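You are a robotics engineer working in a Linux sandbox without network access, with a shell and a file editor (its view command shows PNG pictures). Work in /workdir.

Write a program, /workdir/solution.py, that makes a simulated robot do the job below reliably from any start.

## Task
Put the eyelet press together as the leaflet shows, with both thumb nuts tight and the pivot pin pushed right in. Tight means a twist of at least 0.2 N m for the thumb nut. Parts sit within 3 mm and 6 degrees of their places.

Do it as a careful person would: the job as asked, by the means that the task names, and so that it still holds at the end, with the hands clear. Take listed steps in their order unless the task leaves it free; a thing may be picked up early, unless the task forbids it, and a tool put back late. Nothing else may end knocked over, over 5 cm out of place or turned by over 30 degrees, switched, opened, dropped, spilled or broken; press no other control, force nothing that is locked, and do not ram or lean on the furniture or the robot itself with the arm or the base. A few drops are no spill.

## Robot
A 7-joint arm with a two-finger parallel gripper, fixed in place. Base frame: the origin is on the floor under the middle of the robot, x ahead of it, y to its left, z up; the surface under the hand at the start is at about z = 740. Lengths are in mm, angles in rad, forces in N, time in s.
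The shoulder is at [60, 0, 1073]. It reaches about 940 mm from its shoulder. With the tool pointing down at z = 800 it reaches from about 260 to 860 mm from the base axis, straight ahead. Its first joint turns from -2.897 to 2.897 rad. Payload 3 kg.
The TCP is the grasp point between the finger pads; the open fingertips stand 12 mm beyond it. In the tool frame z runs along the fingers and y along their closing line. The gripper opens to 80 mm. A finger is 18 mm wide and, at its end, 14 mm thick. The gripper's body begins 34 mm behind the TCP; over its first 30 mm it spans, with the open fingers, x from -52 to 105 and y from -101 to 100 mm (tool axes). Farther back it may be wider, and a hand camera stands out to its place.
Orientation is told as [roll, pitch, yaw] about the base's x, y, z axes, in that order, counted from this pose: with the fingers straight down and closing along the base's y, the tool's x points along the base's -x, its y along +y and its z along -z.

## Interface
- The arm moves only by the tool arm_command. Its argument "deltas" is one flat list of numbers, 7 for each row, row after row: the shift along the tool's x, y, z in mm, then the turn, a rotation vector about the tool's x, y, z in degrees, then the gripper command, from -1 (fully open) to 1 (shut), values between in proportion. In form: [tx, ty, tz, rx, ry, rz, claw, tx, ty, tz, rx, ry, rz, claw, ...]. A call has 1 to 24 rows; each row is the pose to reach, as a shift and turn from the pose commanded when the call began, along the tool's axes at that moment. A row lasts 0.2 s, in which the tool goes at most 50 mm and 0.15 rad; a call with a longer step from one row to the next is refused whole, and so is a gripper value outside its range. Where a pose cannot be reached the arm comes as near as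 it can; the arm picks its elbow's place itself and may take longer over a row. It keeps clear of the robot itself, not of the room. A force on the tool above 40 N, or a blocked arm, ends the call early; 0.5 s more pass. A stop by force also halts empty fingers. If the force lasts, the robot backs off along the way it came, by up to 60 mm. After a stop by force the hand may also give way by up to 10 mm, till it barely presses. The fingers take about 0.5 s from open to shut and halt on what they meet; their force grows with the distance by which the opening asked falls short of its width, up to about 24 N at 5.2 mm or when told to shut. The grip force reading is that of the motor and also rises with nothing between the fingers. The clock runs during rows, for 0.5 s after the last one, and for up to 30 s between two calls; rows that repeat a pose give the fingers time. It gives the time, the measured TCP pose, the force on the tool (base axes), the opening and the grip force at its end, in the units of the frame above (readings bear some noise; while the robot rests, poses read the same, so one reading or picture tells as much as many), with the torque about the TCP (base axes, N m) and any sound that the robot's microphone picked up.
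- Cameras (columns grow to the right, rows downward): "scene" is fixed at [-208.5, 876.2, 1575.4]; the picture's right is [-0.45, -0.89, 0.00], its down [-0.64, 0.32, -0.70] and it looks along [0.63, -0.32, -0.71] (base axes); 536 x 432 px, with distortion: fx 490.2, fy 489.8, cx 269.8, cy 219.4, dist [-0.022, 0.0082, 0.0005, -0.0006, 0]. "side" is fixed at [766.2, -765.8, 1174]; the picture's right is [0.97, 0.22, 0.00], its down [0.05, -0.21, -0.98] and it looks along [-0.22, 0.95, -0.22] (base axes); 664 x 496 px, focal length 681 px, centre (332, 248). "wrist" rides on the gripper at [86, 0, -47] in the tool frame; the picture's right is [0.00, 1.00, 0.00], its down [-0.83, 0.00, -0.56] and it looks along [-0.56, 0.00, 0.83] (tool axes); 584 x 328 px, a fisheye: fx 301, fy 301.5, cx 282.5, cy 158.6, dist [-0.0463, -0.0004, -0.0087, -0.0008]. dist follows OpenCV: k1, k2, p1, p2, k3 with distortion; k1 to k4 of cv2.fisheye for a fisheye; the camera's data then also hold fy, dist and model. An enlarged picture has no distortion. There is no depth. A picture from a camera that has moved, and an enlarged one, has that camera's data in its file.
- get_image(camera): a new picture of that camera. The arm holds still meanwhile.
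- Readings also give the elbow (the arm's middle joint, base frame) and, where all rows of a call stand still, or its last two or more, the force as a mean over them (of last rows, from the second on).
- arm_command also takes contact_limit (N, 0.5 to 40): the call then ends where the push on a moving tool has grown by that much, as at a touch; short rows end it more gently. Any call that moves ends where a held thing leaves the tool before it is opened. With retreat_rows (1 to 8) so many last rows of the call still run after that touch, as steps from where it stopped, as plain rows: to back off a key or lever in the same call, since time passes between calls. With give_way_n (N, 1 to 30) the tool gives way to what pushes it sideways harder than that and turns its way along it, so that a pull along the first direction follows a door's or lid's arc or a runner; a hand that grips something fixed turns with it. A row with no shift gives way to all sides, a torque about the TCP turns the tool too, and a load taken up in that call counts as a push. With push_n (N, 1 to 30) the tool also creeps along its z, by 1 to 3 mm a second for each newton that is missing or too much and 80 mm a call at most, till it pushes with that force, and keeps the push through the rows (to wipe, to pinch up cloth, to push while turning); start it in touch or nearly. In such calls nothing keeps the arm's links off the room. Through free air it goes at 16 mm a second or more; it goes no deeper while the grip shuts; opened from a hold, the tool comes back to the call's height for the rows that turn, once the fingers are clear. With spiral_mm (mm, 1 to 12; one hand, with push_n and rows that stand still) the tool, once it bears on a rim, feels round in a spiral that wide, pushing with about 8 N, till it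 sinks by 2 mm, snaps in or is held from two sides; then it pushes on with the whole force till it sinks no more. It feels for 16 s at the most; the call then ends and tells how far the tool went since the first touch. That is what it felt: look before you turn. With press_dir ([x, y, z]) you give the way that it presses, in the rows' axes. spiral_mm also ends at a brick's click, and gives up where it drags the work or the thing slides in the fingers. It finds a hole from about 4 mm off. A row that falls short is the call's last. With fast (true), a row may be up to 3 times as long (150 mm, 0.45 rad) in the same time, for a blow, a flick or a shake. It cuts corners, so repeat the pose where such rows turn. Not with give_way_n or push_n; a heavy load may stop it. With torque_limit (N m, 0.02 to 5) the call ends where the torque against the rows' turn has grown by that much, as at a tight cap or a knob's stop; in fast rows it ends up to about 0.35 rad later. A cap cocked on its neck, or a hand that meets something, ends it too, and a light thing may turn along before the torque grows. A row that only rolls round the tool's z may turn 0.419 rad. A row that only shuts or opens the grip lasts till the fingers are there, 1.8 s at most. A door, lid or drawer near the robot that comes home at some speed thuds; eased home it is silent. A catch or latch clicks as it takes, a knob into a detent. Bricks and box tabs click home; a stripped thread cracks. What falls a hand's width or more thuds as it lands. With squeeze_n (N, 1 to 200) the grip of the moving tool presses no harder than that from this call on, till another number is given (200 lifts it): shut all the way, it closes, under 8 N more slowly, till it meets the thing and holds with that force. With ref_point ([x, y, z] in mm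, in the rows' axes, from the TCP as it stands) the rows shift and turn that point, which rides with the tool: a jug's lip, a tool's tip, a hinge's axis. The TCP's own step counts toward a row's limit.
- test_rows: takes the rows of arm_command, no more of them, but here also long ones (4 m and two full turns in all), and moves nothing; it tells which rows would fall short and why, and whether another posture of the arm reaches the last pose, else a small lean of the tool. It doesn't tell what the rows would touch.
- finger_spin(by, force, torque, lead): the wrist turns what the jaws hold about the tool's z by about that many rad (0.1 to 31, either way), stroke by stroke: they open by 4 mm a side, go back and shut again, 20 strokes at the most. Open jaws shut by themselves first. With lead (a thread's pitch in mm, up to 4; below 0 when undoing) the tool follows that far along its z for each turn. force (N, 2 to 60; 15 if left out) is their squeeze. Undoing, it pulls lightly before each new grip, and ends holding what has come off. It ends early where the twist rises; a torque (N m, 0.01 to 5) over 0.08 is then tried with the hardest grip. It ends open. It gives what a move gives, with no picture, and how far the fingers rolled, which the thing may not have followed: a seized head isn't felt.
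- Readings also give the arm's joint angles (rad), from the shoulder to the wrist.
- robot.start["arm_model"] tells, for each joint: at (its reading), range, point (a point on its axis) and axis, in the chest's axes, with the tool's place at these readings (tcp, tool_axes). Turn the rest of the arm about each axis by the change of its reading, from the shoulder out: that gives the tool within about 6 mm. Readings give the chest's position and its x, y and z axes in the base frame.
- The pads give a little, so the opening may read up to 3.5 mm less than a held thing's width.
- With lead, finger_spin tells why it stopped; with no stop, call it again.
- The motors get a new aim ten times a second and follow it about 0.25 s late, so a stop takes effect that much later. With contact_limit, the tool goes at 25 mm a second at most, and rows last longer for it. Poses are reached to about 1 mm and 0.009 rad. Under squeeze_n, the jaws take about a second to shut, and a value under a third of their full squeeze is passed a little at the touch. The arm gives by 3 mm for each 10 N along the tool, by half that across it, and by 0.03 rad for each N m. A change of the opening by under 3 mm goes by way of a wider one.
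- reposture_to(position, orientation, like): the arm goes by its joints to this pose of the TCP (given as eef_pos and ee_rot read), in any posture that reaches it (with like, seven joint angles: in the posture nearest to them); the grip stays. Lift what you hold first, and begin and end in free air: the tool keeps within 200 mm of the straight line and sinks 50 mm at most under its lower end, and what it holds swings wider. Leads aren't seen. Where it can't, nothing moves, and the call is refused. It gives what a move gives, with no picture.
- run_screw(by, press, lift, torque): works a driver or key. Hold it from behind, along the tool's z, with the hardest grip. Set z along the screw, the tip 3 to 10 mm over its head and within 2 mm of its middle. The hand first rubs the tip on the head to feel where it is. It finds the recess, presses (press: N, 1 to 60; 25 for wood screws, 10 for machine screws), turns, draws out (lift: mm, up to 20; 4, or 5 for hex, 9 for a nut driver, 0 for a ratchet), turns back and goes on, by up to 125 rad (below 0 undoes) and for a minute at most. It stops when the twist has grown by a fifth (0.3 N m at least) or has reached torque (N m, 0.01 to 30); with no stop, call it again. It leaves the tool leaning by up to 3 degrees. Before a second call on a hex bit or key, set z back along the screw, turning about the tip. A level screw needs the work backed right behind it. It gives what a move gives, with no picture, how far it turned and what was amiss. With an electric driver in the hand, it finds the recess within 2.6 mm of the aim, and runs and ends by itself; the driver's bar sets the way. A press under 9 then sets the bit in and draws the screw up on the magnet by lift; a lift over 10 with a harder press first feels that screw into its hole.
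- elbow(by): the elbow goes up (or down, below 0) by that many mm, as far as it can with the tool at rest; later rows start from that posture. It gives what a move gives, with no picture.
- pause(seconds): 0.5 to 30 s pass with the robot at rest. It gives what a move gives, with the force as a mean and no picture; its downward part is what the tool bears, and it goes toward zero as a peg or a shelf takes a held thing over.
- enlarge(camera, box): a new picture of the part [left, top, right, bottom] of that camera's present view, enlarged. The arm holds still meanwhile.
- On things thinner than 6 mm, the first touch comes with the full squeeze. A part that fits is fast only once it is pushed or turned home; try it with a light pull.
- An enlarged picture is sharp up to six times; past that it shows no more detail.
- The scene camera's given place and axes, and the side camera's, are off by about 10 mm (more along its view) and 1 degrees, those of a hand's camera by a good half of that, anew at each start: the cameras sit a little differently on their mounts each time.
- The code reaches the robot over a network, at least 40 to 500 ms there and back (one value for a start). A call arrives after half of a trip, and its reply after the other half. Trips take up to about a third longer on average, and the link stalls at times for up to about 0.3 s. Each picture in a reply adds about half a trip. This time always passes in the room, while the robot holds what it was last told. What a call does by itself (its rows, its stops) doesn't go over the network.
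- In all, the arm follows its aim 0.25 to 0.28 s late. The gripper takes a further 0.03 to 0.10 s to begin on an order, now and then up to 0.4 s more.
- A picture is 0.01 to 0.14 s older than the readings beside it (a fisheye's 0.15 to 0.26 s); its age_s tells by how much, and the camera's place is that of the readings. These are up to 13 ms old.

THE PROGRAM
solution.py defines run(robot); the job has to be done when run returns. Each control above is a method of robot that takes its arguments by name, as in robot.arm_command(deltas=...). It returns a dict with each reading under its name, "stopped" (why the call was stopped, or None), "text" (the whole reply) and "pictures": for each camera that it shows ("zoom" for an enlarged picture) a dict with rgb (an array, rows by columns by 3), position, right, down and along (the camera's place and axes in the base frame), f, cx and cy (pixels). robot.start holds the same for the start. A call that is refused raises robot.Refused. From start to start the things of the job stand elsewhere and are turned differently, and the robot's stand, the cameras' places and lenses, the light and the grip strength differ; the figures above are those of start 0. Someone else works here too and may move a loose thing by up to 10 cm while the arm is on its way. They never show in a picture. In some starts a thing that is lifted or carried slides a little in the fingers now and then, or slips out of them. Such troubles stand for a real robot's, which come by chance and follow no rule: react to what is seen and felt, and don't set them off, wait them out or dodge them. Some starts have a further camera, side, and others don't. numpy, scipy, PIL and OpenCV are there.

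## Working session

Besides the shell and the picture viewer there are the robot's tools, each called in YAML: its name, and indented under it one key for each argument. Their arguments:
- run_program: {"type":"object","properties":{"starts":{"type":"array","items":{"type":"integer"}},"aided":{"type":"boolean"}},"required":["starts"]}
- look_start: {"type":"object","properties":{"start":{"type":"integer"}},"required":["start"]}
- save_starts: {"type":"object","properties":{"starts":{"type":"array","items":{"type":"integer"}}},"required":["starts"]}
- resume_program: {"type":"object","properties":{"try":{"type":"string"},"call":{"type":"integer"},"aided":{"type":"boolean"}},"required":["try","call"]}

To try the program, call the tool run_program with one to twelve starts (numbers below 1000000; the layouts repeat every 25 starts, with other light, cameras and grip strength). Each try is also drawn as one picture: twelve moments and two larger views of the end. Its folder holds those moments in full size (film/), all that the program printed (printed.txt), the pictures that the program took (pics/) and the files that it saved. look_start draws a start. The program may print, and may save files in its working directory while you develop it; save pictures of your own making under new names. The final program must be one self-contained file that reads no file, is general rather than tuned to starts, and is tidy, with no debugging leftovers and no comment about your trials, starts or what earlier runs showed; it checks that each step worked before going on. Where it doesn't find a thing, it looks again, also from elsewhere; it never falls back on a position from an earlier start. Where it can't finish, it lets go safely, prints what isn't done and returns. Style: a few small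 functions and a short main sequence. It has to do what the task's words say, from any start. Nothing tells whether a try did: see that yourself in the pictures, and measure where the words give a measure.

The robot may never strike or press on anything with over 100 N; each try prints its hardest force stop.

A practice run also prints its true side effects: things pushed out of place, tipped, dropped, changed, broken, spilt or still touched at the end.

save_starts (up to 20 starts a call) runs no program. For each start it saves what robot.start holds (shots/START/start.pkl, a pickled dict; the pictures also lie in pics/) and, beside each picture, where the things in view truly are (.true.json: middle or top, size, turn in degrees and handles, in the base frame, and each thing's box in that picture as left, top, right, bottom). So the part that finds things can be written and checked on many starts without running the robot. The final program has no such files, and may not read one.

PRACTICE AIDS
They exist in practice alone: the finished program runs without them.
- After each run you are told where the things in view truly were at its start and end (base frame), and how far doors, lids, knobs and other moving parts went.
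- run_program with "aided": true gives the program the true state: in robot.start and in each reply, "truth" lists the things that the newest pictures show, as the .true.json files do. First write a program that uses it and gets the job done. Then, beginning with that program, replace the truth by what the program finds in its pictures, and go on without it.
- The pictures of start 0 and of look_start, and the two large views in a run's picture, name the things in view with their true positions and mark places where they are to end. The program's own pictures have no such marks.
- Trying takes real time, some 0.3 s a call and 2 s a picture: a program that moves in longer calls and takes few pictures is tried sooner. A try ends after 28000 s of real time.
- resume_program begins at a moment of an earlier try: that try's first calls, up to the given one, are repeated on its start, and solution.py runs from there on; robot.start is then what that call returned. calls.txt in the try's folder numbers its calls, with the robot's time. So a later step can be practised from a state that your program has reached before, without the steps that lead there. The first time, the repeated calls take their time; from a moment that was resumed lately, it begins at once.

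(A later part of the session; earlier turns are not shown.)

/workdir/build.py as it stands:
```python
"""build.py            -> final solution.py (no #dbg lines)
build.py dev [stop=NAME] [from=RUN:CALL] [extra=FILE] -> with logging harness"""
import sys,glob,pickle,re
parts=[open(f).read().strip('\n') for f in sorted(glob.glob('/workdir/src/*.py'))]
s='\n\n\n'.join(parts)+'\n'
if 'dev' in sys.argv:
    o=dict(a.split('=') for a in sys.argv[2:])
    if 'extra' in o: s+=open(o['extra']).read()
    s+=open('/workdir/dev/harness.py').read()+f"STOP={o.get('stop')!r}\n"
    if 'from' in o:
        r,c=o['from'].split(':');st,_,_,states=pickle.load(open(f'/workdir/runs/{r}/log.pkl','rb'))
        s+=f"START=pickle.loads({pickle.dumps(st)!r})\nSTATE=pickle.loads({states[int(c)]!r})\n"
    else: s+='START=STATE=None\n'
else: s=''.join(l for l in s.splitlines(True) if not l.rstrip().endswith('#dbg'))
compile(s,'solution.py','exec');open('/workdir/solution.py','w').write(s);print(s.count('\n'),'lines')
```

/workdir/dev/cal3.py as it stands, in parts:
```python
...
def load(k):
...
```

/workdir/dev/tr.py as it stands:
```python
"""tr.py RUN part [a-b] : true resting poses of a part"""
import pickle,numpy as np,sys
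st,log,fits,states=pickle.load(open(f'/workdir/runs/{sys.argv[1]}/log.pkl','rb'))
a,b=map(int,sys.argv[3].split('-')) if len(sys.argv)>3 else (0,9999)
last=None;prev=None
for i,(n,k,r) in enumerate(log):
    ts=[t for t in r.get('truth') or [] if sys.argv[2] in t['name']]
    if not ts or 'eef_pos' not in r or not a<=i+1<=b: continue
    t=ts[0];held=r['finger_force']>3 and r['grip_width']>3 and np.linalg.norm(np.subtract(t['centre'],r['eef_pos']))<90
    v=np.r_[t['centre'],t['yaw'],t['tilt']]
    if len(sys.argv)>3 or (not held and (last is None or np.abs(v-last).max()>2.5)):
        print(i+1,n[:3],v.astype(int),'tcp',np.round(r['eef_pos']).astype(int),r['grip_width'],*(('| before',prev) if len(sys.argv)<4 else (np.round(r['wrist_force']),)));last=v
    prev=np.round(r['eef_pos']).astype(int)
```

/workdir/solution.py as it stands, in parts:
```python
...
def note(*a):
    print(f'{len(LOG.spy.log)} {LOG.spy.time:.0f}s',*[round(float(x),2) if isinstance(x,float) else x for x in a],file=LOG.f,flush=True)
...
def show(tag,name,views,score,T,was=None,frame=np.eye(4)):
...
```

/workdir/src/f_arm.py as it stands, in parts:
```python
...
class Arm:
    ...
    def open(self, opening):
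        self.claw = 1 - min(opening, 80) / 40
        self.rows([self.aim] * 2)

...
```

```bash
cd /workdir && python - <<'EOF'
import pickle,numpy as np
st,log=pickle.load(open('/workdir/runs/039_start131/log.pkl','rb'))[:2];last=None
for i,(n,k,r) in enumerate(log):
    for t in r.get('truth') or []:
        if t['name']=='edge gauge':
            v=(t.get('centre',t.get('middle')),[t[k] for k in t if 'turn' in k or 'yaw' in k])
            if v!=last and i%3==0: print(i,r.get('time_s'),r.get('eef_pos'),v);last=v
EOF
grep "hold column" runs/038_start126/out.txt | cut -c1-120; python dev/tr.py 039_start126 column 114-131 2>&1 | cut -c1-170 | tail -20
```

```text
0 2.6 [651.2, 106.5, 1100.3] ([190.0, 593.0, 765.0], [59.0])
3 6.3 [582.3, 311.3, 1100.5] ([187.0, 593.0, 765.0], [56.0])
6 10.7 [449.4, 483.5, 1100.2] ([183.0, 594.0, 764.0], [53.0])
9 14.5 [265.5, 604.4, 1099.6] ([182.0, 594.0, 764.0], [52.0])
214 509s [30] hold column score 0.14 moved [-5.24 -0.99 -3.69] [ -0.11 -13.17   0.5 ]
222 534s [31] hold column score 0.19 moved [ 0.55 -0.02  3.39] [0.03 3.34 0.14]
254 600s [35] hold column score 0.52 moved [-0.18 -0.08  0.24] [ 0.16  0.02 -0.18]
257 608s [36] hold column score 0.49 moved [-0.07 -0.04  0.04] [ 0.08  0.05 -0.01]
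114 arm [678 587 767 -34   0] tcp [678 587 811] 53.9 [-0.  0. -2.]
115 arm [678 587 767 -34   0] tcp [678 586 789] 53.9 [1. 0. 1.]
116 arm [680 590 769 -34   7] tcp [678 586 793] 36.7 [-3. -1.  7.]
117 arm [681 592 803 -34  15] tcp [677 586 828] 34.6 [-0. -0. -4.]
119 arm [681 593 877 -34  15] tcp [677 586 903] 34.6 [ 1. -0. -4.]
120 arm [588 578 878 -34  16] tcp [584 572 903] 34.6 [ 1. -1. -4.]
121 arm [521 569 878 -34  16] tcp [518 562 904] 34.3 [ 0.  0. -4.]
123 arm [522 569 964 -34  15] tcp [518 562 990] 34.3 [-0.  0. -5.]
124 arm [ 430  365  964 -126    8] tcp [432 365 990] 34.2 [-1.  1. -3.]
125 arm [ 409  330  962 -142   11] tcp [412 331 988] 34.2 [ 0.  0. -4.]
126 rep [ 409  330  963 -141   10] tcp [412 331 990] 34.2 [-0. -0. -4.]
127 arm [ 410  330  868 -141   10] tcp [414 332 894] 34.2 [-0. -1. -5.]
128 arm [ 408  331  813 -141   10] tcp [412 332 839] 34.2 [-0.  0. -4.]
130 arm [ 412  332  773 -141    3] tcp [412 331 800] 34.2 [-1. -0. -4.]
131 arm [ 411  333  773 -141    3] tcp [411 332 800] 34.2 [-0.  0. -3.]
```

```bash
cd /workdir && python build.py && cp solution.py /tmp/final_v3.py && rm -rf /tmp/src_v10 && cp -r src /tmp/src_v10 && grep -c "dbg\|note(\|show(" solution.py; awk 'length>128' solution.py | wc -l
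```

```text
1653 lines
0
3
```

run_program:
  starts: [136,137,138,139,140,141,142,143,144,145,146,147]
  aided: false

```text
start 136: the program ran to its end; ended at 1560 s after 687 calls; force stops 0; side effects: none; picture: runs/040_start136/film.png
truly, at the start (base frame, mm): press base middle [562.0, 159.0, 801.0], turned -13.0 degrees; lower die middle [641.0, -235.0, 754.0], turned -39.0 degrees; edge gauge middle [591.0, 470.0, 769.0], turned 79.0 degrees; column block middle [754.0, 207.0, 767.0], turned 107.0 degrees; press head middle [730.0, 408.0, 780.0], turned 76.0 degrees; return spring middle [495.0, -23.0, 751.0], turned -90.0 degrees; press ram middle [782.0, -263.0, 749.0], turned 104.0 degrees; press lever middle [738.0, -120.0, 809.0], turned -90.0 degrees; pivot pin middle [665.0, -121.0, 752.0], turned -90.0 degrees; thumb nut middle [505.0, -160.0, 748.0], turned -23.0 degrees; thumb nut middle [565.0, -246.0, 748.0], turned 168.0 degrees
truly, at the end (base frame, mm): press base middle [562.0, 159.0, 801.0], turned -13.0 degrees; lower die middle [498.0, 174.0, 775.0], turned -12.0 degrees; edge gauge middle [594.0, 152.0, 775.0], turned -13.0 degrees; column block middle [620.0, 145.0, 791.0], turned 166.0 degrees; press head middle [571.0, 157.0, 855.0], turned -14.0 degrees; return spring middle [499.0, 176.0, 856.0], turned 84.0 degrees; press ram middle [499.0, 175.0, 840.0], turned 101.0 degrees; press lever middle [527.0, 168.0, 929.0], turned -14.0 degrees; pivot pin middle [531.0, 160.0, 879.0], turned -16.0 degrees; thumb nut middle [593.0, 152.0, 853.0], turned -13.0 degrees; thumb nut middle [646.0, 139.0, 853.0], turned -144.0 degrees; narrow cream tray middle [663.0, -85.0, 762.0], turned -90.0 degrees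; wide cream tray middle [673.0, 423.0, 746.0], turned -88.0 degrees

start 137: the program ran to its end; ended at 3327 s after 1440 calls; force stops 0; side effects: none; picture: runs/040_start137/film.png
truly, at the start (base frame, mm): press base middle [646.0, 60.0, 801.0], turned -92.0 degrees; lower die middle [735.0, 37.0, 754.0], turned -179.0 degrees; edge gauge middle [554.0, 429.0, 769.0], turned 124.0 degrees; column block middle [535.0, 64.0, 767.0], turned 163.0 degrees; press head middle [673.0, 300.0, 780.0], turned 87.0 degrees; return spring middle [477.0, -304.0, 751.0], turned 125.0 degrees; press ram middle [400.0, -168.0, 750.0], turned -49.0 degrees; press lever middle [738.0, -219.0, 809.0], turned -90.0 degrees; pivot pin middle [665.0, -221.0, 752.0], turned -90.0 degrees; thumb nut middle [478.0, -158.0, 748.0], turned -11.0 degrees; thumb nut middle [561.0, -198.0, 752.0], turned 137.0 degrees; wide cream tray middle [663.0, 315.0, 746.0], turned -90.0 degrees
truly, at the end (base frame, mm): press base middle [648.0, 60.0, 801.0], turned -92.0 degrees; lower die middle [650.0, 125.0, 775.0], turned 67.0 degrees; edge gauge middle [647.0, 27.0, 775.0], turned -92.0 degrees; column block middle [645.0, 1.0, 791.0], turned -92.0 degrees; press head middle [647.0, 51.0, 855.0], turned -92.0 degrees; return spring middle [709.0, 168.0, 752.0], turned -135.0 degrees; press ram middle [453.0, 67.0, 749.0], turned 91.0 degrees; press lever middle [738.0, -219.0, 809.0], turned -90.0 degrees; pivot pin middle [665.0, -221.0, 752.0], turned -90.0 degrees; thumb nut middle [644.0, -26.0, 853.0], turned 62.0 degrees; thumb nut middle [646.0, 29.0, 853.0], turned 177.0 degrees; wide cream tray middle [663.0, 315.0, 746.0], turned -90.0 degrees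; narrow cream tray middle [663.0, -185.0, 762.0], turned -90.0 degrees
ram: it went past its seat
ram: it went past its seat
ram: it went past its seat
ram: it does not go in
ram: it went past its seat
ram: it does not go in
Not done: ram, lever, pin

start 138: the program ran to its end; ended at 1775 s after 847 calls; force stops 0; side effects: none; picture: runs/040_start138/film.png
truly, at the start (base frame, mm): press base middle [512.0, 481.0, 801.0], turned -137.0 degrees; lower die middle [795.0, 258.0, 754.0], turned 175.0 degrees; edge gauge middle [196.0, 651.0, 769.0], turned -48.0 degrees; column block middle [453.0, 607.0, 767.0], turned 29.0 degrees; press head middle [287.0, 719.0, 780.0], turned -52.0 degrees; return spring middle [862.0, 324.0, 751.0], turned -135.0 degrees; press ram middle [745.0, 502.0, 749.0], turned 44.0 degrees; press lever middle [748.0, 367.0, 809.0], turned -45.0 degrees; pivot pin middle [697.0, 314.0, 752.0], turned -45.0 degrees; thumb nut middle [555.0, 247.0, 748.0], turned -89.0 degrees; thumb nut middle [750.0, 155.0, 748.0], turned 56.0 degrees; narrow cream tray middle [670.0, 338.0, 762.0], turned -45.0 degrees; wide cream tray middle [287.0, 719.0, 746.0], turned -52.0 degrees
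truly, at the end (base frame, mm): press base middle [511.0, 481.0, 801.0], turned -137.0 degrees; lower die middle [559.0, 525.0, 775.0], turned -102.0 degrees; edge gauge middle [486.0, 459.0, 775.0], turned -137.0 degrees; column block middle [467.0, 441.0, 791.0], turned 42.0 degrees; press head middle [504.0, 474.0, 855.0], turned -138.0 degrees; return spring middle [559.0, 524.0, 856.0], turned 45.0 degrees; press ram middle [559.0, 525.0, 840.0], turned 100.0 degrees; press lever middle [537.0, 504.0, 929.0], turned -138.0 degrees; pivot pin middle [529.0, 505.0, 879.0], turned -138.0 degrees; thumb nut middle [488.0, 459.0, 853.0], turned 26.0 degrees; thumb nut middle [447.0, 422.0, 853.0], turned 81.0 degrees; narrow cream tray middle [670.0, 338.0, 762.0], turned -45.0 degrees; wide cream tray middle [287.0, 719.0, 746.0], turned -52.0 degrees; eyelet press leaflet middle [451.0, 918.0, 873.0], turned -45.0 degrees
nut 1: it is not in the fingers

start 139: the program ran to its end; ended at 1604 s after 691 calls; force stops 0; side effects: none; picture: runs/040_start139/film.png
truly, at the start (base frame, mm): press base middle [461.0, 427.0, 801.0], turned 54.0 degrees; lower die middle [625.0, 202.0, 754.0], turned -101.0 degrees; edge gauge middle [609.0, 567.0, 757.0], turned 80.0 degrees; column block middle [422.0, 650.0, 771.0], turned -62.0 degrees; press head middle [331.0, 657.0, 780.0], turned -54.0 degrees; return spring middle [528.0, 344.0, 751.0], turned -157.0 degrees; press ram middle [686.0, 85.0, 749.0], turned 77.0 degrees; press lever middle [783.0, 332.0, 809.0], turned -45.0 degrees; pivot pin middle [732.0, 279.0, 752.0], turned -45.0 degrees; thumb nut middle [623.0, 320.0, 752.0], turned -48.0 degrees; thumb nut middle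 [720.0, 201.0, 752.0], turned -168.0 degrees
truly, at the end (base frame, mm): press base middle [461.0, 427.0, 801.0], turned 54.0 degrees; lower die middle [423.0, 374.0, 775.0], turned -172.0 degrees; edge gauge middle [480.0, 454.0, 775.0], turned 54.0 degrees; column block middle [496.0, 475.0, 791.0], turned -126.0 degrees; press head middle [466.0, 435.0, 855.0], turned 54.0 degrees; return spring middle [422.0, 375.0, 856.0], turned 148.0 degrees; press ram middle [423.0, 375.0, 840.0], turned 168.0 degrees; press lever middle [440.0, 398.0, 929.0], turned 54.0 degrees; pivot pin middle [448.0, 400.0, 879.0], turned 54.0 degrees; thumb nut middle [512.0, 497.0, 853.0], turned -159.0 degrees; thumb nut middle [480.0, 453.0, 853.0], turned 62.0 degrees; narrow cream tray middle [706.0, 303.0, 762.0], turned -45.0 degrees; wide cream tray middle [331.0, 657.0, 746.0], turned -54.0 degrees
gauge: it is no longer where it was

start 140: the program ran to its end; ended at 1488 s after 704 calls; force stops 0; side effects: none; picture: runs/040_start140/film.png
truly, at the start (base frame, mm): press base middle [548.0, 417.0, 801.0], turned -52.0 degrees; lower die middle [722.0, 448.0, 754.0], turned 84.0 degrees; edge gauge middle [373.0, 616.0, 761.0], turned -56.0 degrees; column block middle [443.0, 677.0, 771.0], turned 151.0 degrees; press head middle [249.0, 545.0, 776.0], turned -38.0 degrees; return spring middle [568.0, 215.0, 751.0], turned -72.0 degrees; press ram middle [698.0, 224.0, 753.0], turned -132.0 degrees; press lever middle [818.0, 296.0, 809.0], turned -45.0 degrees; pivot pin middle [768.0, 243.0, 752.0], turned -45.0 degrees; thumb nut middle [689.0, 176.0, 752.0], turned 143.0 degrees; thumb nut middle [744.0, 150.0, 752.0], turned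 -12.0 degrees
truly, at the end (base frame, mm): press base middle [548.0, 417.0, 801.0], turned -52.0 degrees; lower die middle [508.0, 469.0, 775.0], turned -29.0 degrees; edge gauge middle [568.0, 391.0, 775.0], turned -52.0 degrees; column block middle [584.0, 371.0, 791.0], turned -52.0 degrees; press head middle [554.0, 410.0, 855.0], turned -52.0 degrees; return spring middle [508.0, 469.0, 856.0], turned 26.0 degrees; press ram middle [508.0, 468.0, 840.0], turned 65.0 degrees; press lever middle [526.0, 445.0, 929.0], turned -52.0 degrees; pivot pin middle [524.0, 437.0, 879.0], turned -52.0 degrees; thumb nut middle [567.0, 392.0, 853.0], turned 22.0 degrees; thumb nut middle [601.0, 349.0, 853.0], turned 76.0 degrees; wide cream tray middle [388.0, 621.0, 746.0], turned -45.0 degrees; narrow cream tray middle [741.0, 267.0, 762.0], turned -45.0 degrees; eyelet press leaflet middle [524.0, 850.0, 873.0], turned -45.0 degrees

start 141: the program ran to its end; ended at 1524 s after 726 calls; force stops 0; side effects: none; picture: runs/040_start141/film.png
truly, at the start (base frame, mm): press base middle [557.0, 501.0, 801.0], turned -45.0 degrees; lower die middle [865.0, 215.0, 754.0], turned -30.0 degrees; edge gauge middle [346.0, 558.0, 767.0], turned 121.0 degrees; column block middle [660.0, 608.0, 767.0], turned 170.0 degrees; press head middle [386.0, 716.0, 780.0], turned 133.0 degrees; return spring middle [742.0, 385.0, 755.0], turned -113.0 degrees; press ram middle [587.0, 356.0, 756.0], turned -96.0 degrees; press lever middle [818.0, 367.0, 809.0], turned -45.0 degrees; pivot pin middle [768.0, 314.0, 752.0], turned -45.0 degrees; thumb nut middle [682.0, 157.0, 748.0], turned 76.0 degrees; thumb nut middle [774.0, 197.0, 748.0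], turned 94.0 degrees
truly, at the end (base frame, mm): press base middle [558.0, 501.0, 801.0], turned -45.0 degrees; lower die middle [512.0, 547.0, 775.0], turned -138.0 degrees; edge gauge middle [580.0, 477.0, 775.0], turned -45.0 degrees; column block middle [599.0, 459.0, 791.0], turned -45.0 degrees; press head middle [565.0, 494.0, 855.0], turned -46.0 degrees; return spring middle [512.0, 548.0, 856.0], turned 172.0 degrees; press ram middle [512.0, 547.0, 840.0], turned 94.0 degrees; press lever middle [533.0, 526.0, 929.0], turned -45.0 degrees; pivot pin middle [532.0, 518.0, 879.0], turned -46.0 degrees; thumb nut middle [580.0, 478.0, 853.0], turned -104.0 degrees; thumb nut middle [619.0, 439.0, 853.0], turned -65.0 degrees; wide cream tray middle [376.0, 707.0, 746.0], turned -44.0 degrees; narrow cream tray middle [741.0, 338.0, 762.0], turned -45.0 degrees; eyelet press leaflet middle [522.0, 918.0, 873.0], turned -45.0 degrees

start 142: the program ran to its end; ended at 1770 s after 767 calls; force stops 0; side effects: none; picture: runs/040_start142/film.png
truly, at the start (base frame, mm): press base middle [499.0, 444.0, 801.0], turned -31.0 degrees; lower die middle [722.0, 360.0, 758.0], turned -66.0 degrees; edge gauge middle [287.0, 630.0, 769.0], turned 45.0 degrees; column block middle [401.0, 768.0, 771.0], turned -44.0 degrees; press head middle [387.0, 698.0, 780.0], turned -43.0 degrees; return spring middle [720.0, 548.0, 751.0], turned -6.0 degrees; press ram middle [640.0, 521.0, 749.0], turned -136.0 degrees; press lever middle [818.0, 367.0, 809.0], turned -45.0 degrees; pivot pin middle [768.0, 314.0, 752.0], turned -45.0 degrees; thumb nut middle [618.0, 323.0, 752.0], turned -132.0 degrees; thumb nut middle [734.0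, 239.0, 752.0], turned -135.0 degrees; wide cream tray middle [387.0, 698.0, 746.0], turned -43.0 degrees
truly, at the end (base frame, mm): press base middle [499.0, 444.0, 801.0], turned -31.0 degrees; lower die middle [444.0, 477.0, 775.0], turned -174.0 degrees; edge gauge middle [528.0, 426.0, 775.0], turned -32.0 degrees; column block middle [550.0, 413.0, 791.0], turned -31.0 degrees; press head middle [508.0, 439.0, 855.0], turned -32.0 degrees; return spring middle [444.0, 478.0, 856.0], turned -117.0 degrees; press ram middle [445.0, 478.0, 840.0], turned 68.0 degrees; press lever middle [469.0, 463.0, 929.0], turned -31.0 degrees; pivot pin middle [471.0, 454.0, 879.0], turned -33.0 degrees; thumb nut middle [526.0, 427.0, 853.0], turned -139.0 degrees; thumb nut middle [573.0, 399.0, 853.0], turned -162.0 degrees; wide cream tray middle [387.0, 698.0, 746.0], turned -43.0 degrees; narrow cream tray middle [741.0, 338.0, 762.0], turned -45.0 degrees

start 143: the program ran to its end; ended at 1823 s after 614 calls; force stops 0; side effects: none; picture: runs/040_start143/film.png
truly, at the start (base frame, mm): press base middle [588.0, 425.0, 801.0], turned -160.0 degrees; lower die middle [639.0, 160.0, 754.0], turned 52.0 degrees; edge gauge middle [273.0, 614.0, 769.0], turned 100.0 degrees; column block middle [476.0, 624.0, 771.0], turned -48.0 degrees; press head middle [400.0, 596.0, 780.0], turned -48.0 degrees; return spring middle [721.0, 276.0, 755.0], turned 65.0 degrees; press ram middle [811.0, 207.0, 758.0], turned -170.0 degrees; press lever middle [818.0, 296.0, 809.0], turned -45.0 degrees; pivot pin middle [768.0, 243.0, 752.0], turned -45.0 degrees; thumb nut middle [589.0, 197.0, 748.0], turned -59.0 degrees; thumb nut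 middle [801.0, 90.0, 748.0], turned 96.0 degrees
truly, at the end (base frame, mm): press base middle [588.0, 425.0, 801.0], turned -160.0 degrees; lower die middle [551.0, 115.0, 754.0], turned 177.0 degrees; edge gauge middle [273.0, 614.0, 769.0], turned 100.0 degrees; column block middle [476.0, 624.0, 771.0], turned -48.0 degrees; press head middle [400.0, 596.0, 780.0], turned -48.0 degrees; return spring middle [721.0, 276.0, 755.0], turned 65.0 degrees; press ram middle [811.0, 207.0, 758.0], turned -170.0 degrees; press lever middle [818.0, 296.0, 809.0], turned -45.0 degrees; pivot pin middle [768.0, 243.0, 752.0], turned -45.0 degrees; thumb nut middle [589.0, 197.0, 748.0], turned -59.0 degrees; thumb nut middle [801.0, 90.0, 748.0], turned 96.0 degrees; eyelet press leaflet middle [522.0, 847.0, 873.0], turned -45.0 degrees; wide cream tray middle [400.0, 596.0, 746.0], turned -48.0 degrees
die: it is not in the fingers
die: it is not to be seen
die: it is not to be seen
die: it is not to be seen
die: it is not to be seen
Not done: die, gauge, column, head, nut 1, nut 2, spring, ram, lever, pin

start 144: the program ran to its end; ended at 1388 s after 686 calls; force stops 0; side effects: none; picture: runs/040_start144/film.png
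truly, at the start (base frame, mm): press base middle [704.0, -88.0, 801.0], turned -77.0 degrees; lower die middle [573.0, -177.0, 754.0], turned 178.0 degrees; edge gauge middle [572.0, 275.0, 769.0], turned 115.0 degrees; column block middle [496.0, 144.0, 767.0], turned -170.0 degrees; press head middle [663.0, 165.0, 780.0], turned -90.0 degrees; return spring middle [867.0, -282.0, 751.0], turned -62.0 degrees; press ram middle [494.0, -161.0, 750.0], turned -38.0 degrees; press lever middle [738.0, -369.0, 809.0], turned -90.0 degrees; pivot pin middle [665.0, -371.0, 752.0], turned -90.0 degrees; thumb nut middle [618.0, -322.0, 752.0], turned 124.0 degrees; thumb nut middle [636.0, -407.0, 752.0], turned -98.0 degrees; wide cream tray middle [663.0, 165.0, 746.0], turned -90.0 degrees
truly, at the end (base frame, mm): press base middle [704.0, -89.0, 801.0], turned -77.0 degrees; lower die middle [690.0, -26.0, 775.0], turned -96.0 degrees; edge gauge middle [711.0, -121.0, 775.0], turned -77.0 degrees; column block middle [717.0, -147.0, 791.0], turned -77.0 degrees; press head middle [707.0, -98.0, 855.0], turned -78.0 degrees; return spring middle [691.0, -25.0, 856.0], turned -131.0 degrees; press ram middle [691.0, -26.0, 840.0], turned 23.0 degrees; press lever middle [697.0, -54.0, 929.0], turned -78.0 degrees; pivot pin middle [693.0, -61.0, 879.0], turned -78.0 degrees; thumb nut middle [711.0, -120.0, 853.0], turned 83.0 degrees; thumb nut middle [723.0, -174.0, 853.0], turned -96.0 degrees; narrow cream tray middle [663.0, -335.0, 762.0], turned -90.0 degrees; wide cream tray middle [663.0, 165.0, 746.0], turned -90.0 degrees; eyelet press leaflet middle [918.0, 230.0, 873.0], turned -90.0 degrees

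start 145: the program ran to its end; ended at 1673 s after 777 calls; force stops 0; side effects: none; picture: runs/040_start145/film.png
truly, at the start (base frame, mm): press base middle [625.0, 495.0, 801.0], turned -103.0 degrees; lower die middle [643.0, 296.0, 758.0], turned 5.0 degrees; edge gauge middle [475.0, 386.0, 757.0], turned -68.0 degrees; column block middle [433.0, 760.0, 771.0], turned 119.0 degrees; press head middle [286.0, 567.0, 776.0], turned 131.0 degrees; return spring middle [607.0, 232.0, 751.0], turned -83.0 degrees; press ram middle [787.0, 215.0, 753.0], turned -178.0 degrees; press lever middle [854.0, 331.0, 809.0], turned -45.0 degrees; pivot pin middle [803.0, 279.0, 752.0], turned -45.0 degrees; thumb nut middle [700.0, 141.0, 748.0], turned -66.0 degrees; thumb nut middle [741.0, 100.0, 748.0], turned 146.0 degrees
truly, at the end (base frame, mm): press base middle [624.0, 493.0, 801.0], turned -104.0 degrees; lower die middle [639.0, 556.0, 775.0], turned -117.0 degrees; edge gauge middle [616.0, 461.0, 775.0], turned -103.0 degrees; column block middle [609.0, 436.0, 791.0], turned 76.0 degrees; press head middle [621.0, 484.0, 855.0], turned -104.0 degrees; return spring middle [639.0, 556.0, 856.0], turned -124.0 degrees; press ram middle [639.0, 557.0, 840.0], turned -179.0 degrees; press lever middle [632.0, 528.0, 929.0], turned -104.0 degrees; pivot pin middle [625.0, 524.0, 879.0], turned -104.0 degrees; thumb nut middle [616.0, 462.0, 853.0], turned -147.0 degrees; thumb nut middle [603.0, 409.0, 853.0], turned 50.0 degrees; wide cream tray middle [429.0, 664.0, 746.0], turned -46.0 degrees; eyelet press leaflet middle [571.0, 878.0, 873.0], turned -45.0 degrees; narrow cream tray middle [776.0, 303.0, 762.0], turned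 -45.0 degrees
gauge: it is not in the fingers

start 146: the program ran to its end; ended at 1556 s after 714 calls; force stops 0; side effects: none; picture: runs/040_start146/film.png
truly, at the start (base frame, mm): press base middle [466.0, 383.0, 801.0], turned 46.0 degrees; lower die middle [701.0, 267.0, 758.0], turned -123.0 degrees; edge gauge middle [359.0, 563.0, 768.0], turned -51.0 degrees; column block middle [409.0, 679.0, 771.0], turned 140.0 degrees; press head middle [653.0, 546.0, 776.0], turned 59.0 degrees; return spring middle [687.0, 473.0, 751.0], turned 127.0 degrees; press ram middle [532.0, 298.0, 749.0], turned 47.0 degrees; press lever middle [854.0, 332.0, 809.0], turned -45.0 degrees; pivot pin middle [803.0, 279.0, 752.0], turned -45.0 degrees; thumb nut middle [709.0, 320.0, 752.0], turned 142.0 degrees; thumb nut middle [725.0, 129.0, 748.0], turned -76.0 degrees; narrow cream tray middle [776.0, 303.0, 762.0], turned -45.0 degrees
truly, at the end (base frame, mm): press base middle [466.0, 384.0, 801.0], turned 46.0 degrees; lower die middle [420.0, 337.0, 775.0], turned 175.0 degrees; edge gauge middle [488.0, 407.0, 775.0], turned 46.0 degrees; column block middle [507.0, 427.0, 791.0], turned 46.0 degrees; press head middle [473.0, 390.0, 855.0], turned 46.0 degrees; return spring middle [421.0, 337.0, 856.0], turned 76.0 degrees; press ram middle [421.0, 337.0, 840.0], turned 161.0 degrees; press lever middle [441.0, 358.0, 929.0], turned 46.0 degrees; pivot pin middle [450.0, 358.0, 879.0], turned 46.0 degrees; thumb nut middle [526.0, 446.0, 853.0], turned 48.0 degrees; thumb nut middle [488.0, 406.0, 853.0], turned -177.0 degrees; narrow cream tray middle [776.0, 303.0, 762.0], turned -45.0 degrees; wide cream tray middle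 [411.0, 668.0, 746.0], turned -46.0 degrees

start 147: the program ran to its end; ended at 1736 s after 762 calls; force stops 0; side effects: none; picture: runs/040_start147/film.png
truly, at the start (base frame, mm): press base middle [407.0, 457.0, 801.0], turned -156.0 degrees; lower die middle [635.0, 436.0, 758.0], turned 70.0 degrees; edge gauge middle [287.0, 584.0, 769.0], turned 18.0 degrees; column block middle [561.0, 607.0, 767.0], turned 61.0 degrees; press head middle [299.0, 719.0, 780.0], turned -43.0 degrees; return spring middle [600.0, 551.0, 751.0], turned 65.0 degrees; press ram middle [809.0, 435.0, 750.0], turned -96.0 degrees; press lever middle [747.0, 373.0, 809.0], turned -45.0 degrees; pivot pin middle [697.0, 320.0, 752.0], turned -45.0 degrees; thumb nut middle [622.0, 179.0, 748.0], turned 20.0 degrees; thumb nut middle [758.0, 208.0, 748.0], turned 70.0 degrees; wide cream tray middle [299.0, 719.0, 746.0], turned -43.0 degrees
truly, at the end (base frame, mm): press base middle [407.0, 457.0, 801.0], turned -156.0 degrees; lower die middle [467.0, 483.0, 775.0], turned 75.0 degrees; edge gauge middle [378.0, 443.0, 775.0], turned -156.0 degrees; column block middle [353.0, 433.0, 791.0], turned -156.0 degrees; press head middle [399.0, 453.0, 855.0], turned -156.0 degrees; return spring middle [467.0, 483.0, 856.0], turned 127.0 degrees; press ram middle [467.0, 483.0, 840.0], turned 66.0 degrees; press lever middle [440.0, 471.0, 929.0], turned -156.0 degrees; pivot pin middle [433.0, 475.0, 879.0], turned -157.0 degrees; thumb nut middle [379.0, 444.0, 853.0], turned -149.0 degrees; thumb nut middle [328.0, 422.0, 853.0], turned -158.0 degrees; narrow cream tray middle [670.0, 344.0, 762.0], turned -45.0 degrees; wide cream tray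 middle [299.0, 719.0, 746.0], turned -43.0 degrees
```

```bash
cd /workdir; python - <<'EOF'
import cv2,numpy as np,json,glob,os
def pics(d): return sorted(int(os.path.basename(f).split('_')[0]) for f in glob.glob(f'runs/{d}/pics/*_zoom.png'))
def sheet(d,ns,out,z):
    ims=[]
    for n in ns:
        im=cv2.resize(cv2.imread(f'runs/{d}/pics/{n:03}_zoom.png'),(220,220));j=json.load(open(f'runs/{d}/pics/{n:03}_zoom.json'));p,a=np.array(j['position']),np.array(j['along']);t=(p+a*(z-p[2])/a[2]).round().astype(int)
        cv2.putText(im,f'{n} {t[0]},{t[1]}',(3,16),0,.5,(0,0,255),2);ims.append(im)
    while len(ims)%7: ims.append(0*ims[0])
    cv2.imwrite(out,np.vstack([np.hstack(ims[k:k+7]) for k in range(0,len(ims),7)]))
P=pics('040_start143');sheet('040_start143',[p for p in P if p>50][:35],'m.png',750)
P=pics('040_start137');sheet('040_start137',[p for p in P if p>545][:35],'m2.png',850)
EOF
cat src/e_find.py
```

```text
# ---------------------------------------------------------------- finding things on the table

Scene = namedtuple("Scene", "things table fixtures")

# How far (mm, degrees) a fit may stray from its guess, and the scores that a fit should reach.
FLAT, TILTED, PROPPED = [6, 6, 0.05, 0.02, 0.02, 10], [6, 6, 1.5, 3, 3, 10], [6, 6, 6, 10, 10, 10]
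SEEN, LIKELY, SURE = 0.19, 0.26, 0.36
# Each thing's main paint and a point that has it, in the order in which they are looked for.
LANDMARKS = {"base": ("green", (0, 0, 15)), "leaflet": ("paper", (150, 15, 26)),
             "narrow tray": ("cream", (-15, 20, 4)), "wide tray": ("cream", (0, 60, 4)),
             "head": ("green", (0, 0, 20)), "column": ("green", (0, 0, 45)), "lever": ("red", (17, 0, 100)),
             "gauge": ("black", (-20, 0, 12)), "nut 1": ("brass", (0, 0, 12)), "nut 2": ("brass", (0, 0, 12)),
             "ram": ("black", (0, 0, 5)), "pin": ("black", (0, 0, 8)),
             "spring": ("steel", (0, 0, 16)), "die": ("steel", (0, 0, 21))}
LOOKALIKES = {"die": "spring", "spring": "die", "ram": "pin", "pin": "ram"}
ROUND = ("die", "spring", "nut 1", "nut 2", "ram", "pin")
# How a part can rest on the table, as turns about its x and y: as it is laid out, then as it may fall, firmest first.
RESTS = {"die": [(0, 0), (0, 90), (0, 61), (0, 153)], "gauge": [(0, 0), (96, 0), (-96, 0), (0, 191.5), (0, -90)],
         "column": [(0, 0), (90, 0), (0, 90)], "head": [(0, 0), (90, 0), (-90, 0)],
         "nut 1": [(0, 0), (0, 90), (0, 180), (0, 44)], "nut 2": [(0, 0), (0, 90), (0, 180), (0, 44)],
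         "spring": [(0, 0), (0, 90)], "ram": [(0, 83), (0, 180)],
         "lever": [(0, 0), (86, 0), (-86, 0), (0, 84), (0, -117)], "pin": [(0, 90), (0, 180)]}


def grounded(name, T):
    return shift(z=-apply(T, SHAPES[name].corners)[:, 2].min()) @ T


def rests(name):
    return [grounded(name, turn(X, x) @ turn(Y, y)) for x, y in RESTS[name]] if name in RESTS else [np.eye(4)]


def edge_map(view, blur):
    """The direction of the picture's edges as a doubled angle, spread over so many pixels."""
    gy, gx = np.gradient(view.tone, axis=(0, 1))
    power = np.sum(gx * gx + gy * gy, 2)
    doubled = np.dstack([np.sum(gx * gx - gy * gy, 2), np.sum(2 * gx * gy, 2)])
    return cv2.GaussianBlur(doubled / (cv2.blur(power, (5, 5)) + 8e-4)[..., None], (0, 0), blur)


def paint_share(shape, T, view, places=np.zeros((1, 3))):
    """How much of the shape shows in its own paints, with the pose shifted by each of the places."""
    return np.prod([sample(view.paints[paint], view.project(places[:, None] + apply(T, points))).mean(1)
                    ** (0.5 if paint == "steel" else 1) for paint, points in shape.inside.items()], 0)


def places_at(view, pixels, height, scene):
    """The points that show at these pixels, if they are so high over the table or over the base's plate."""
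    low, high = (view.on_level(pixels, scene.table + floor + height) for floor in (FLOOR / 2, PLATE))
    return np.where(distance(scene.fixtures, high - height * Z)[:, None] < 1, high, low)


def on_strip(places, scene):
    """Which of the places are on the strip of the table along which the trays stand."""
    ends = sorted((T[:2, 3] for _, T in scene.fixtures), key=heading)
    middle, span = (ends[0] + ends[-1]) / 2, ends[-1] - ends[0]
    along, across, _ = np.abs(apply(inv(shift(*middle) @ turn(Z, heading(span))), places)).T
    return (along < norm(span) / 2 + 310) & (across < 370)


def guesses(name, rest, view, scene, spot):
    """(Score, pose) where the outline of the thing at rest suits the picture: near the spot, or else where its paint is."""
    shape, (paint, mark), found = SHAPES[name], LANDMARKS[name], []
    step = int(np.clip(shape.half.max() / 11, 2, 9))
    if spot is None:
        pixels = step * np.argwhere(cv2.blur(view.paints[paint], (step ** 2,) * 2)[::step, ::step] > 0.3)[:, ::-1]
        places = places_at(view, pixels, apply(rest, mark)[2], scene)
        places = places[(norm(places[:, :2], axis=1) < 1030) & (name not in RESTS or on_strip(places, scene))]
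        places = places[view.shows(places)].astype(np.float32)
        places = places[::len(places) // 30000 + 1]
        edges, eye = edge_map(view, 0.6 * step), 400 * Z
    else:
        mark, edges, eye = shape.middle, edge_map(view, 5), view.camera[:3, 3] - spot
        pixels = view.project(spot) + list(product(range(-112, 113, 8), repeat=2))
        places = places_at(view, pixels, apply(rest, mark)[2], scene)
    for yaw in range(0, 360, 360 if name in ROUND and abs(rest[2, 2]) > 0.99 else 6) if len(places) else ():
        T = pose((turn(Z, yaw) @ rest)[:3, :3]) @ shift(*np.negative(mark))
        if yaw == 0 or spot is not None:
            i, outline = shape.edges_seen(apply(inv(T), eye))
            i, outline = i[::len(i) // 70 + 1], outline[::len(i) // 70 + 1]
        share = paint_share(shape, T, view, places) if spot is None else np.ones(len(places))
        best = np.flatnonzero(share >= 0.5 * share.max())
        along = shape.along[i] @ T[:3, :3].T @ view.camera[:3, :2]
        doubled = 2 * np.arctan2(along[:, 1], along[:, 0])
        px = view.project(places[best, None] + apply(T, outline))
        met = -np.sum(sample(edges, px) * np.c_[np.cos(doubled), np.sin(doubled)], 2) * view.frames(px)
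        match = share[best] * met.sum(1) / (view.frames(px).sum(1) + len(i))
        found += [(match[k], shift(*places[best[k]]) @ T) for k in np.argsort(-match)[:1000 // step ** 2]]
    return distinct(shape, found, 3 * step, 12)


def distinct(shape, found, apart, count):
    """The best of these (score, pose) that lie apart from each other."""
    found = sorted(found, key=lambda f: -f[0])
    ends = np.array([apply(T, shape.middle + np.diag(shape.half)) for _, T in found])
    kept, free = [], np.ones(len(found), bool)
    while free.any() and len(kept) < count:
        kept.append(np.argmax(free))
        free &= norm(ends - ends[kept[-1]], axis=2).max(1) > apart
    return [found[k] for k in kept]


def overlap(shape, T, things):
    """The share of the shape that would lie inside other things."""
    points = apply(T, np.concatenate(list(shape.inside.values())))
    return max([np.mean(other.distance(apply(inv(U), points)) < -1) for other, U in things], default=0)


def gap_under(shape, T, scene):
    """How far the thing is above the table or the broad thing that bears it."""
    corners = apply(T, shape.corners)
    low = corners[:, 2].min()
    feet = 0.7 * corners[corners[:, 2] < low + 2, :2] + 0.3 * apply(T, shape.middle)[:2]
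    tops = np.array([solid.top(feet, U) for other, U in scene.things for solid in other.solids] + [0 * feet[:, 0]])
    return low - np.median(np.maximum(np.where(tops < low + 12, tops, 0).max(0), scene.table))


def credibility(name, T, views, scene):
    """How well the pose makes sense (0 to 1): borne by something, not inside anything, and of the right paint."""
    shape, paint = SHAPES[name], LANDMARKS[name][0]
    points = apply(T, shape.points[::4])
    gap = min(points[:, 2].min() - scene.table, max(distance(scene.things, points).min(), 0))
    looks = max(paint_share(shape, T, view)[0] ** 0.5 if view.wide else
                ramp(sample(view.paints[paint], view.project(apply(T, shape.inside[paint])[None])).mean(),
                     0, 0.15 if paint == "steel" else 0.5) for view in views)
    return looks * ramp(overlap(shape, T, scene.things), 0.35, 0.05) * ramp(abs(gap), 25, 5)


def refine(name, T, views, reach, scene, spread=None):
    """(Score, pose) of a thing that rests on the table or on other things, fitted from near T."""
    shape, spread = SHAPES[name], spread or (TILTED if name == "gauge" or T[2, 2] < 0.999 else FLAT)
    views = [view for view in views if view.frames(view.project(apply(T, shape.points))).any()] or views
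    if spread is FLAT:
        ray = apply(T, LANDMARKS[name][1]) - np.mean([view.camera[:3, 3] for view in views], 0)
        T = shift(*-ray / ray[2] * gap_under(shape, T, scene)) @ T
    T, score = fit(shape, T, views, spread, reach)
    return score * credibility(name, T, views, scene), T


def polish(name, T, views, scene):
    """The best (score, pose) from T and from poses turned a little against it."""
    about, reach = shift(*apply(T, LANDMARKS[name][1])), np.clip(SHAPES[name].half.max() / 7, 3, 7)
    turns = {"lever": [turn(Z, a) for a in (-30, -15, 15, 30)], "gauge": [turn(T[:3, 1], a) for a in (-14, -7, 7, 14)],
             "ram": [turn(T[:3, 1], a) for a in (-12, 12)], "pin": [turn(T[:3, 1], -10)]}.get(name, [])
    turns += [turn((T @ HANDLE)[:3, 2], a) for a in range(45, 360, 45)] * (name == "lever" and bool(T[2, 2] < 0.9))
    turns += [shift(*x * T[:3, 0]) for x in (-102, 102)] * (name == "leaflet")
    turns += [shift(*way) for way in circle(2, 0, n=5)] * (name in ROUND)
    return best(refine(name, about @ D @ inv(about) @ T, views, reach, scene) for D in [np.eye(4)] + turns)


def search(name, rest, views, scene, spot=None):
    """Likely (score, pose) of the thing where it rests this way up, best first."""
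    shape, size = SHAPES[name], SHAPES[name].half.max()
    rough = [(match, T) for view in views for match, T in guesses(name, rest, view, scene, spot)
             if overlap(shape, T, scene.things) < 0.5]
    found = distinct(shape, [refine(name, T, views, np.clip(size / 7, 3, 12), scene)
                             for _, T in distinct(shape, rough, 5 + size / 8, 16)], 10, 4)
    return distinct(shape, [polish(name, T, views, scene) for _, T in found], 10, 4)


def prop_up(name, found, views, scene, tries):
    """The best (score, pose) of these and of poses all round it, for a part that may lean on something."""
    shape, (score, T) = SHAPES[name], best(found)
    steps = np.random.default_rng(tries).normal(size=(tries, 6)) * np.repeat([1 + shape.half.max() / 15, 0.14], 3)
    for step in steps if score > SEEN / 2 else ():
        U = T @ shift(*shape.middle) @ nudge(step) @ shift(*-shape.middle)
        other, U = refine(name, U, views, 5, scene, PROPPED)
        score, T = best([(score, T), (0.9 * other, U)])
    return score, T


def examine(name, starts, views, scene, upset):
    """The best (score, pose) in close views. In case of doubt it tries all the ways in which the part may lie."""
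    found = [polish(name, T, views, scene) for T in starts]
    if best(found)[0] > (0.5 if upset else SURE):
        return best(found)
    spot = apply(starts[0], SHAPES[name].middle)
    groups = [found] + [search(name, rest, views, scene, spot) for rest in rests(name)[:None if upset else 1]]
    return prop_up(name, [prop_up(name, group, views, scene, 15) for group in groups], views, scene, 30)
```

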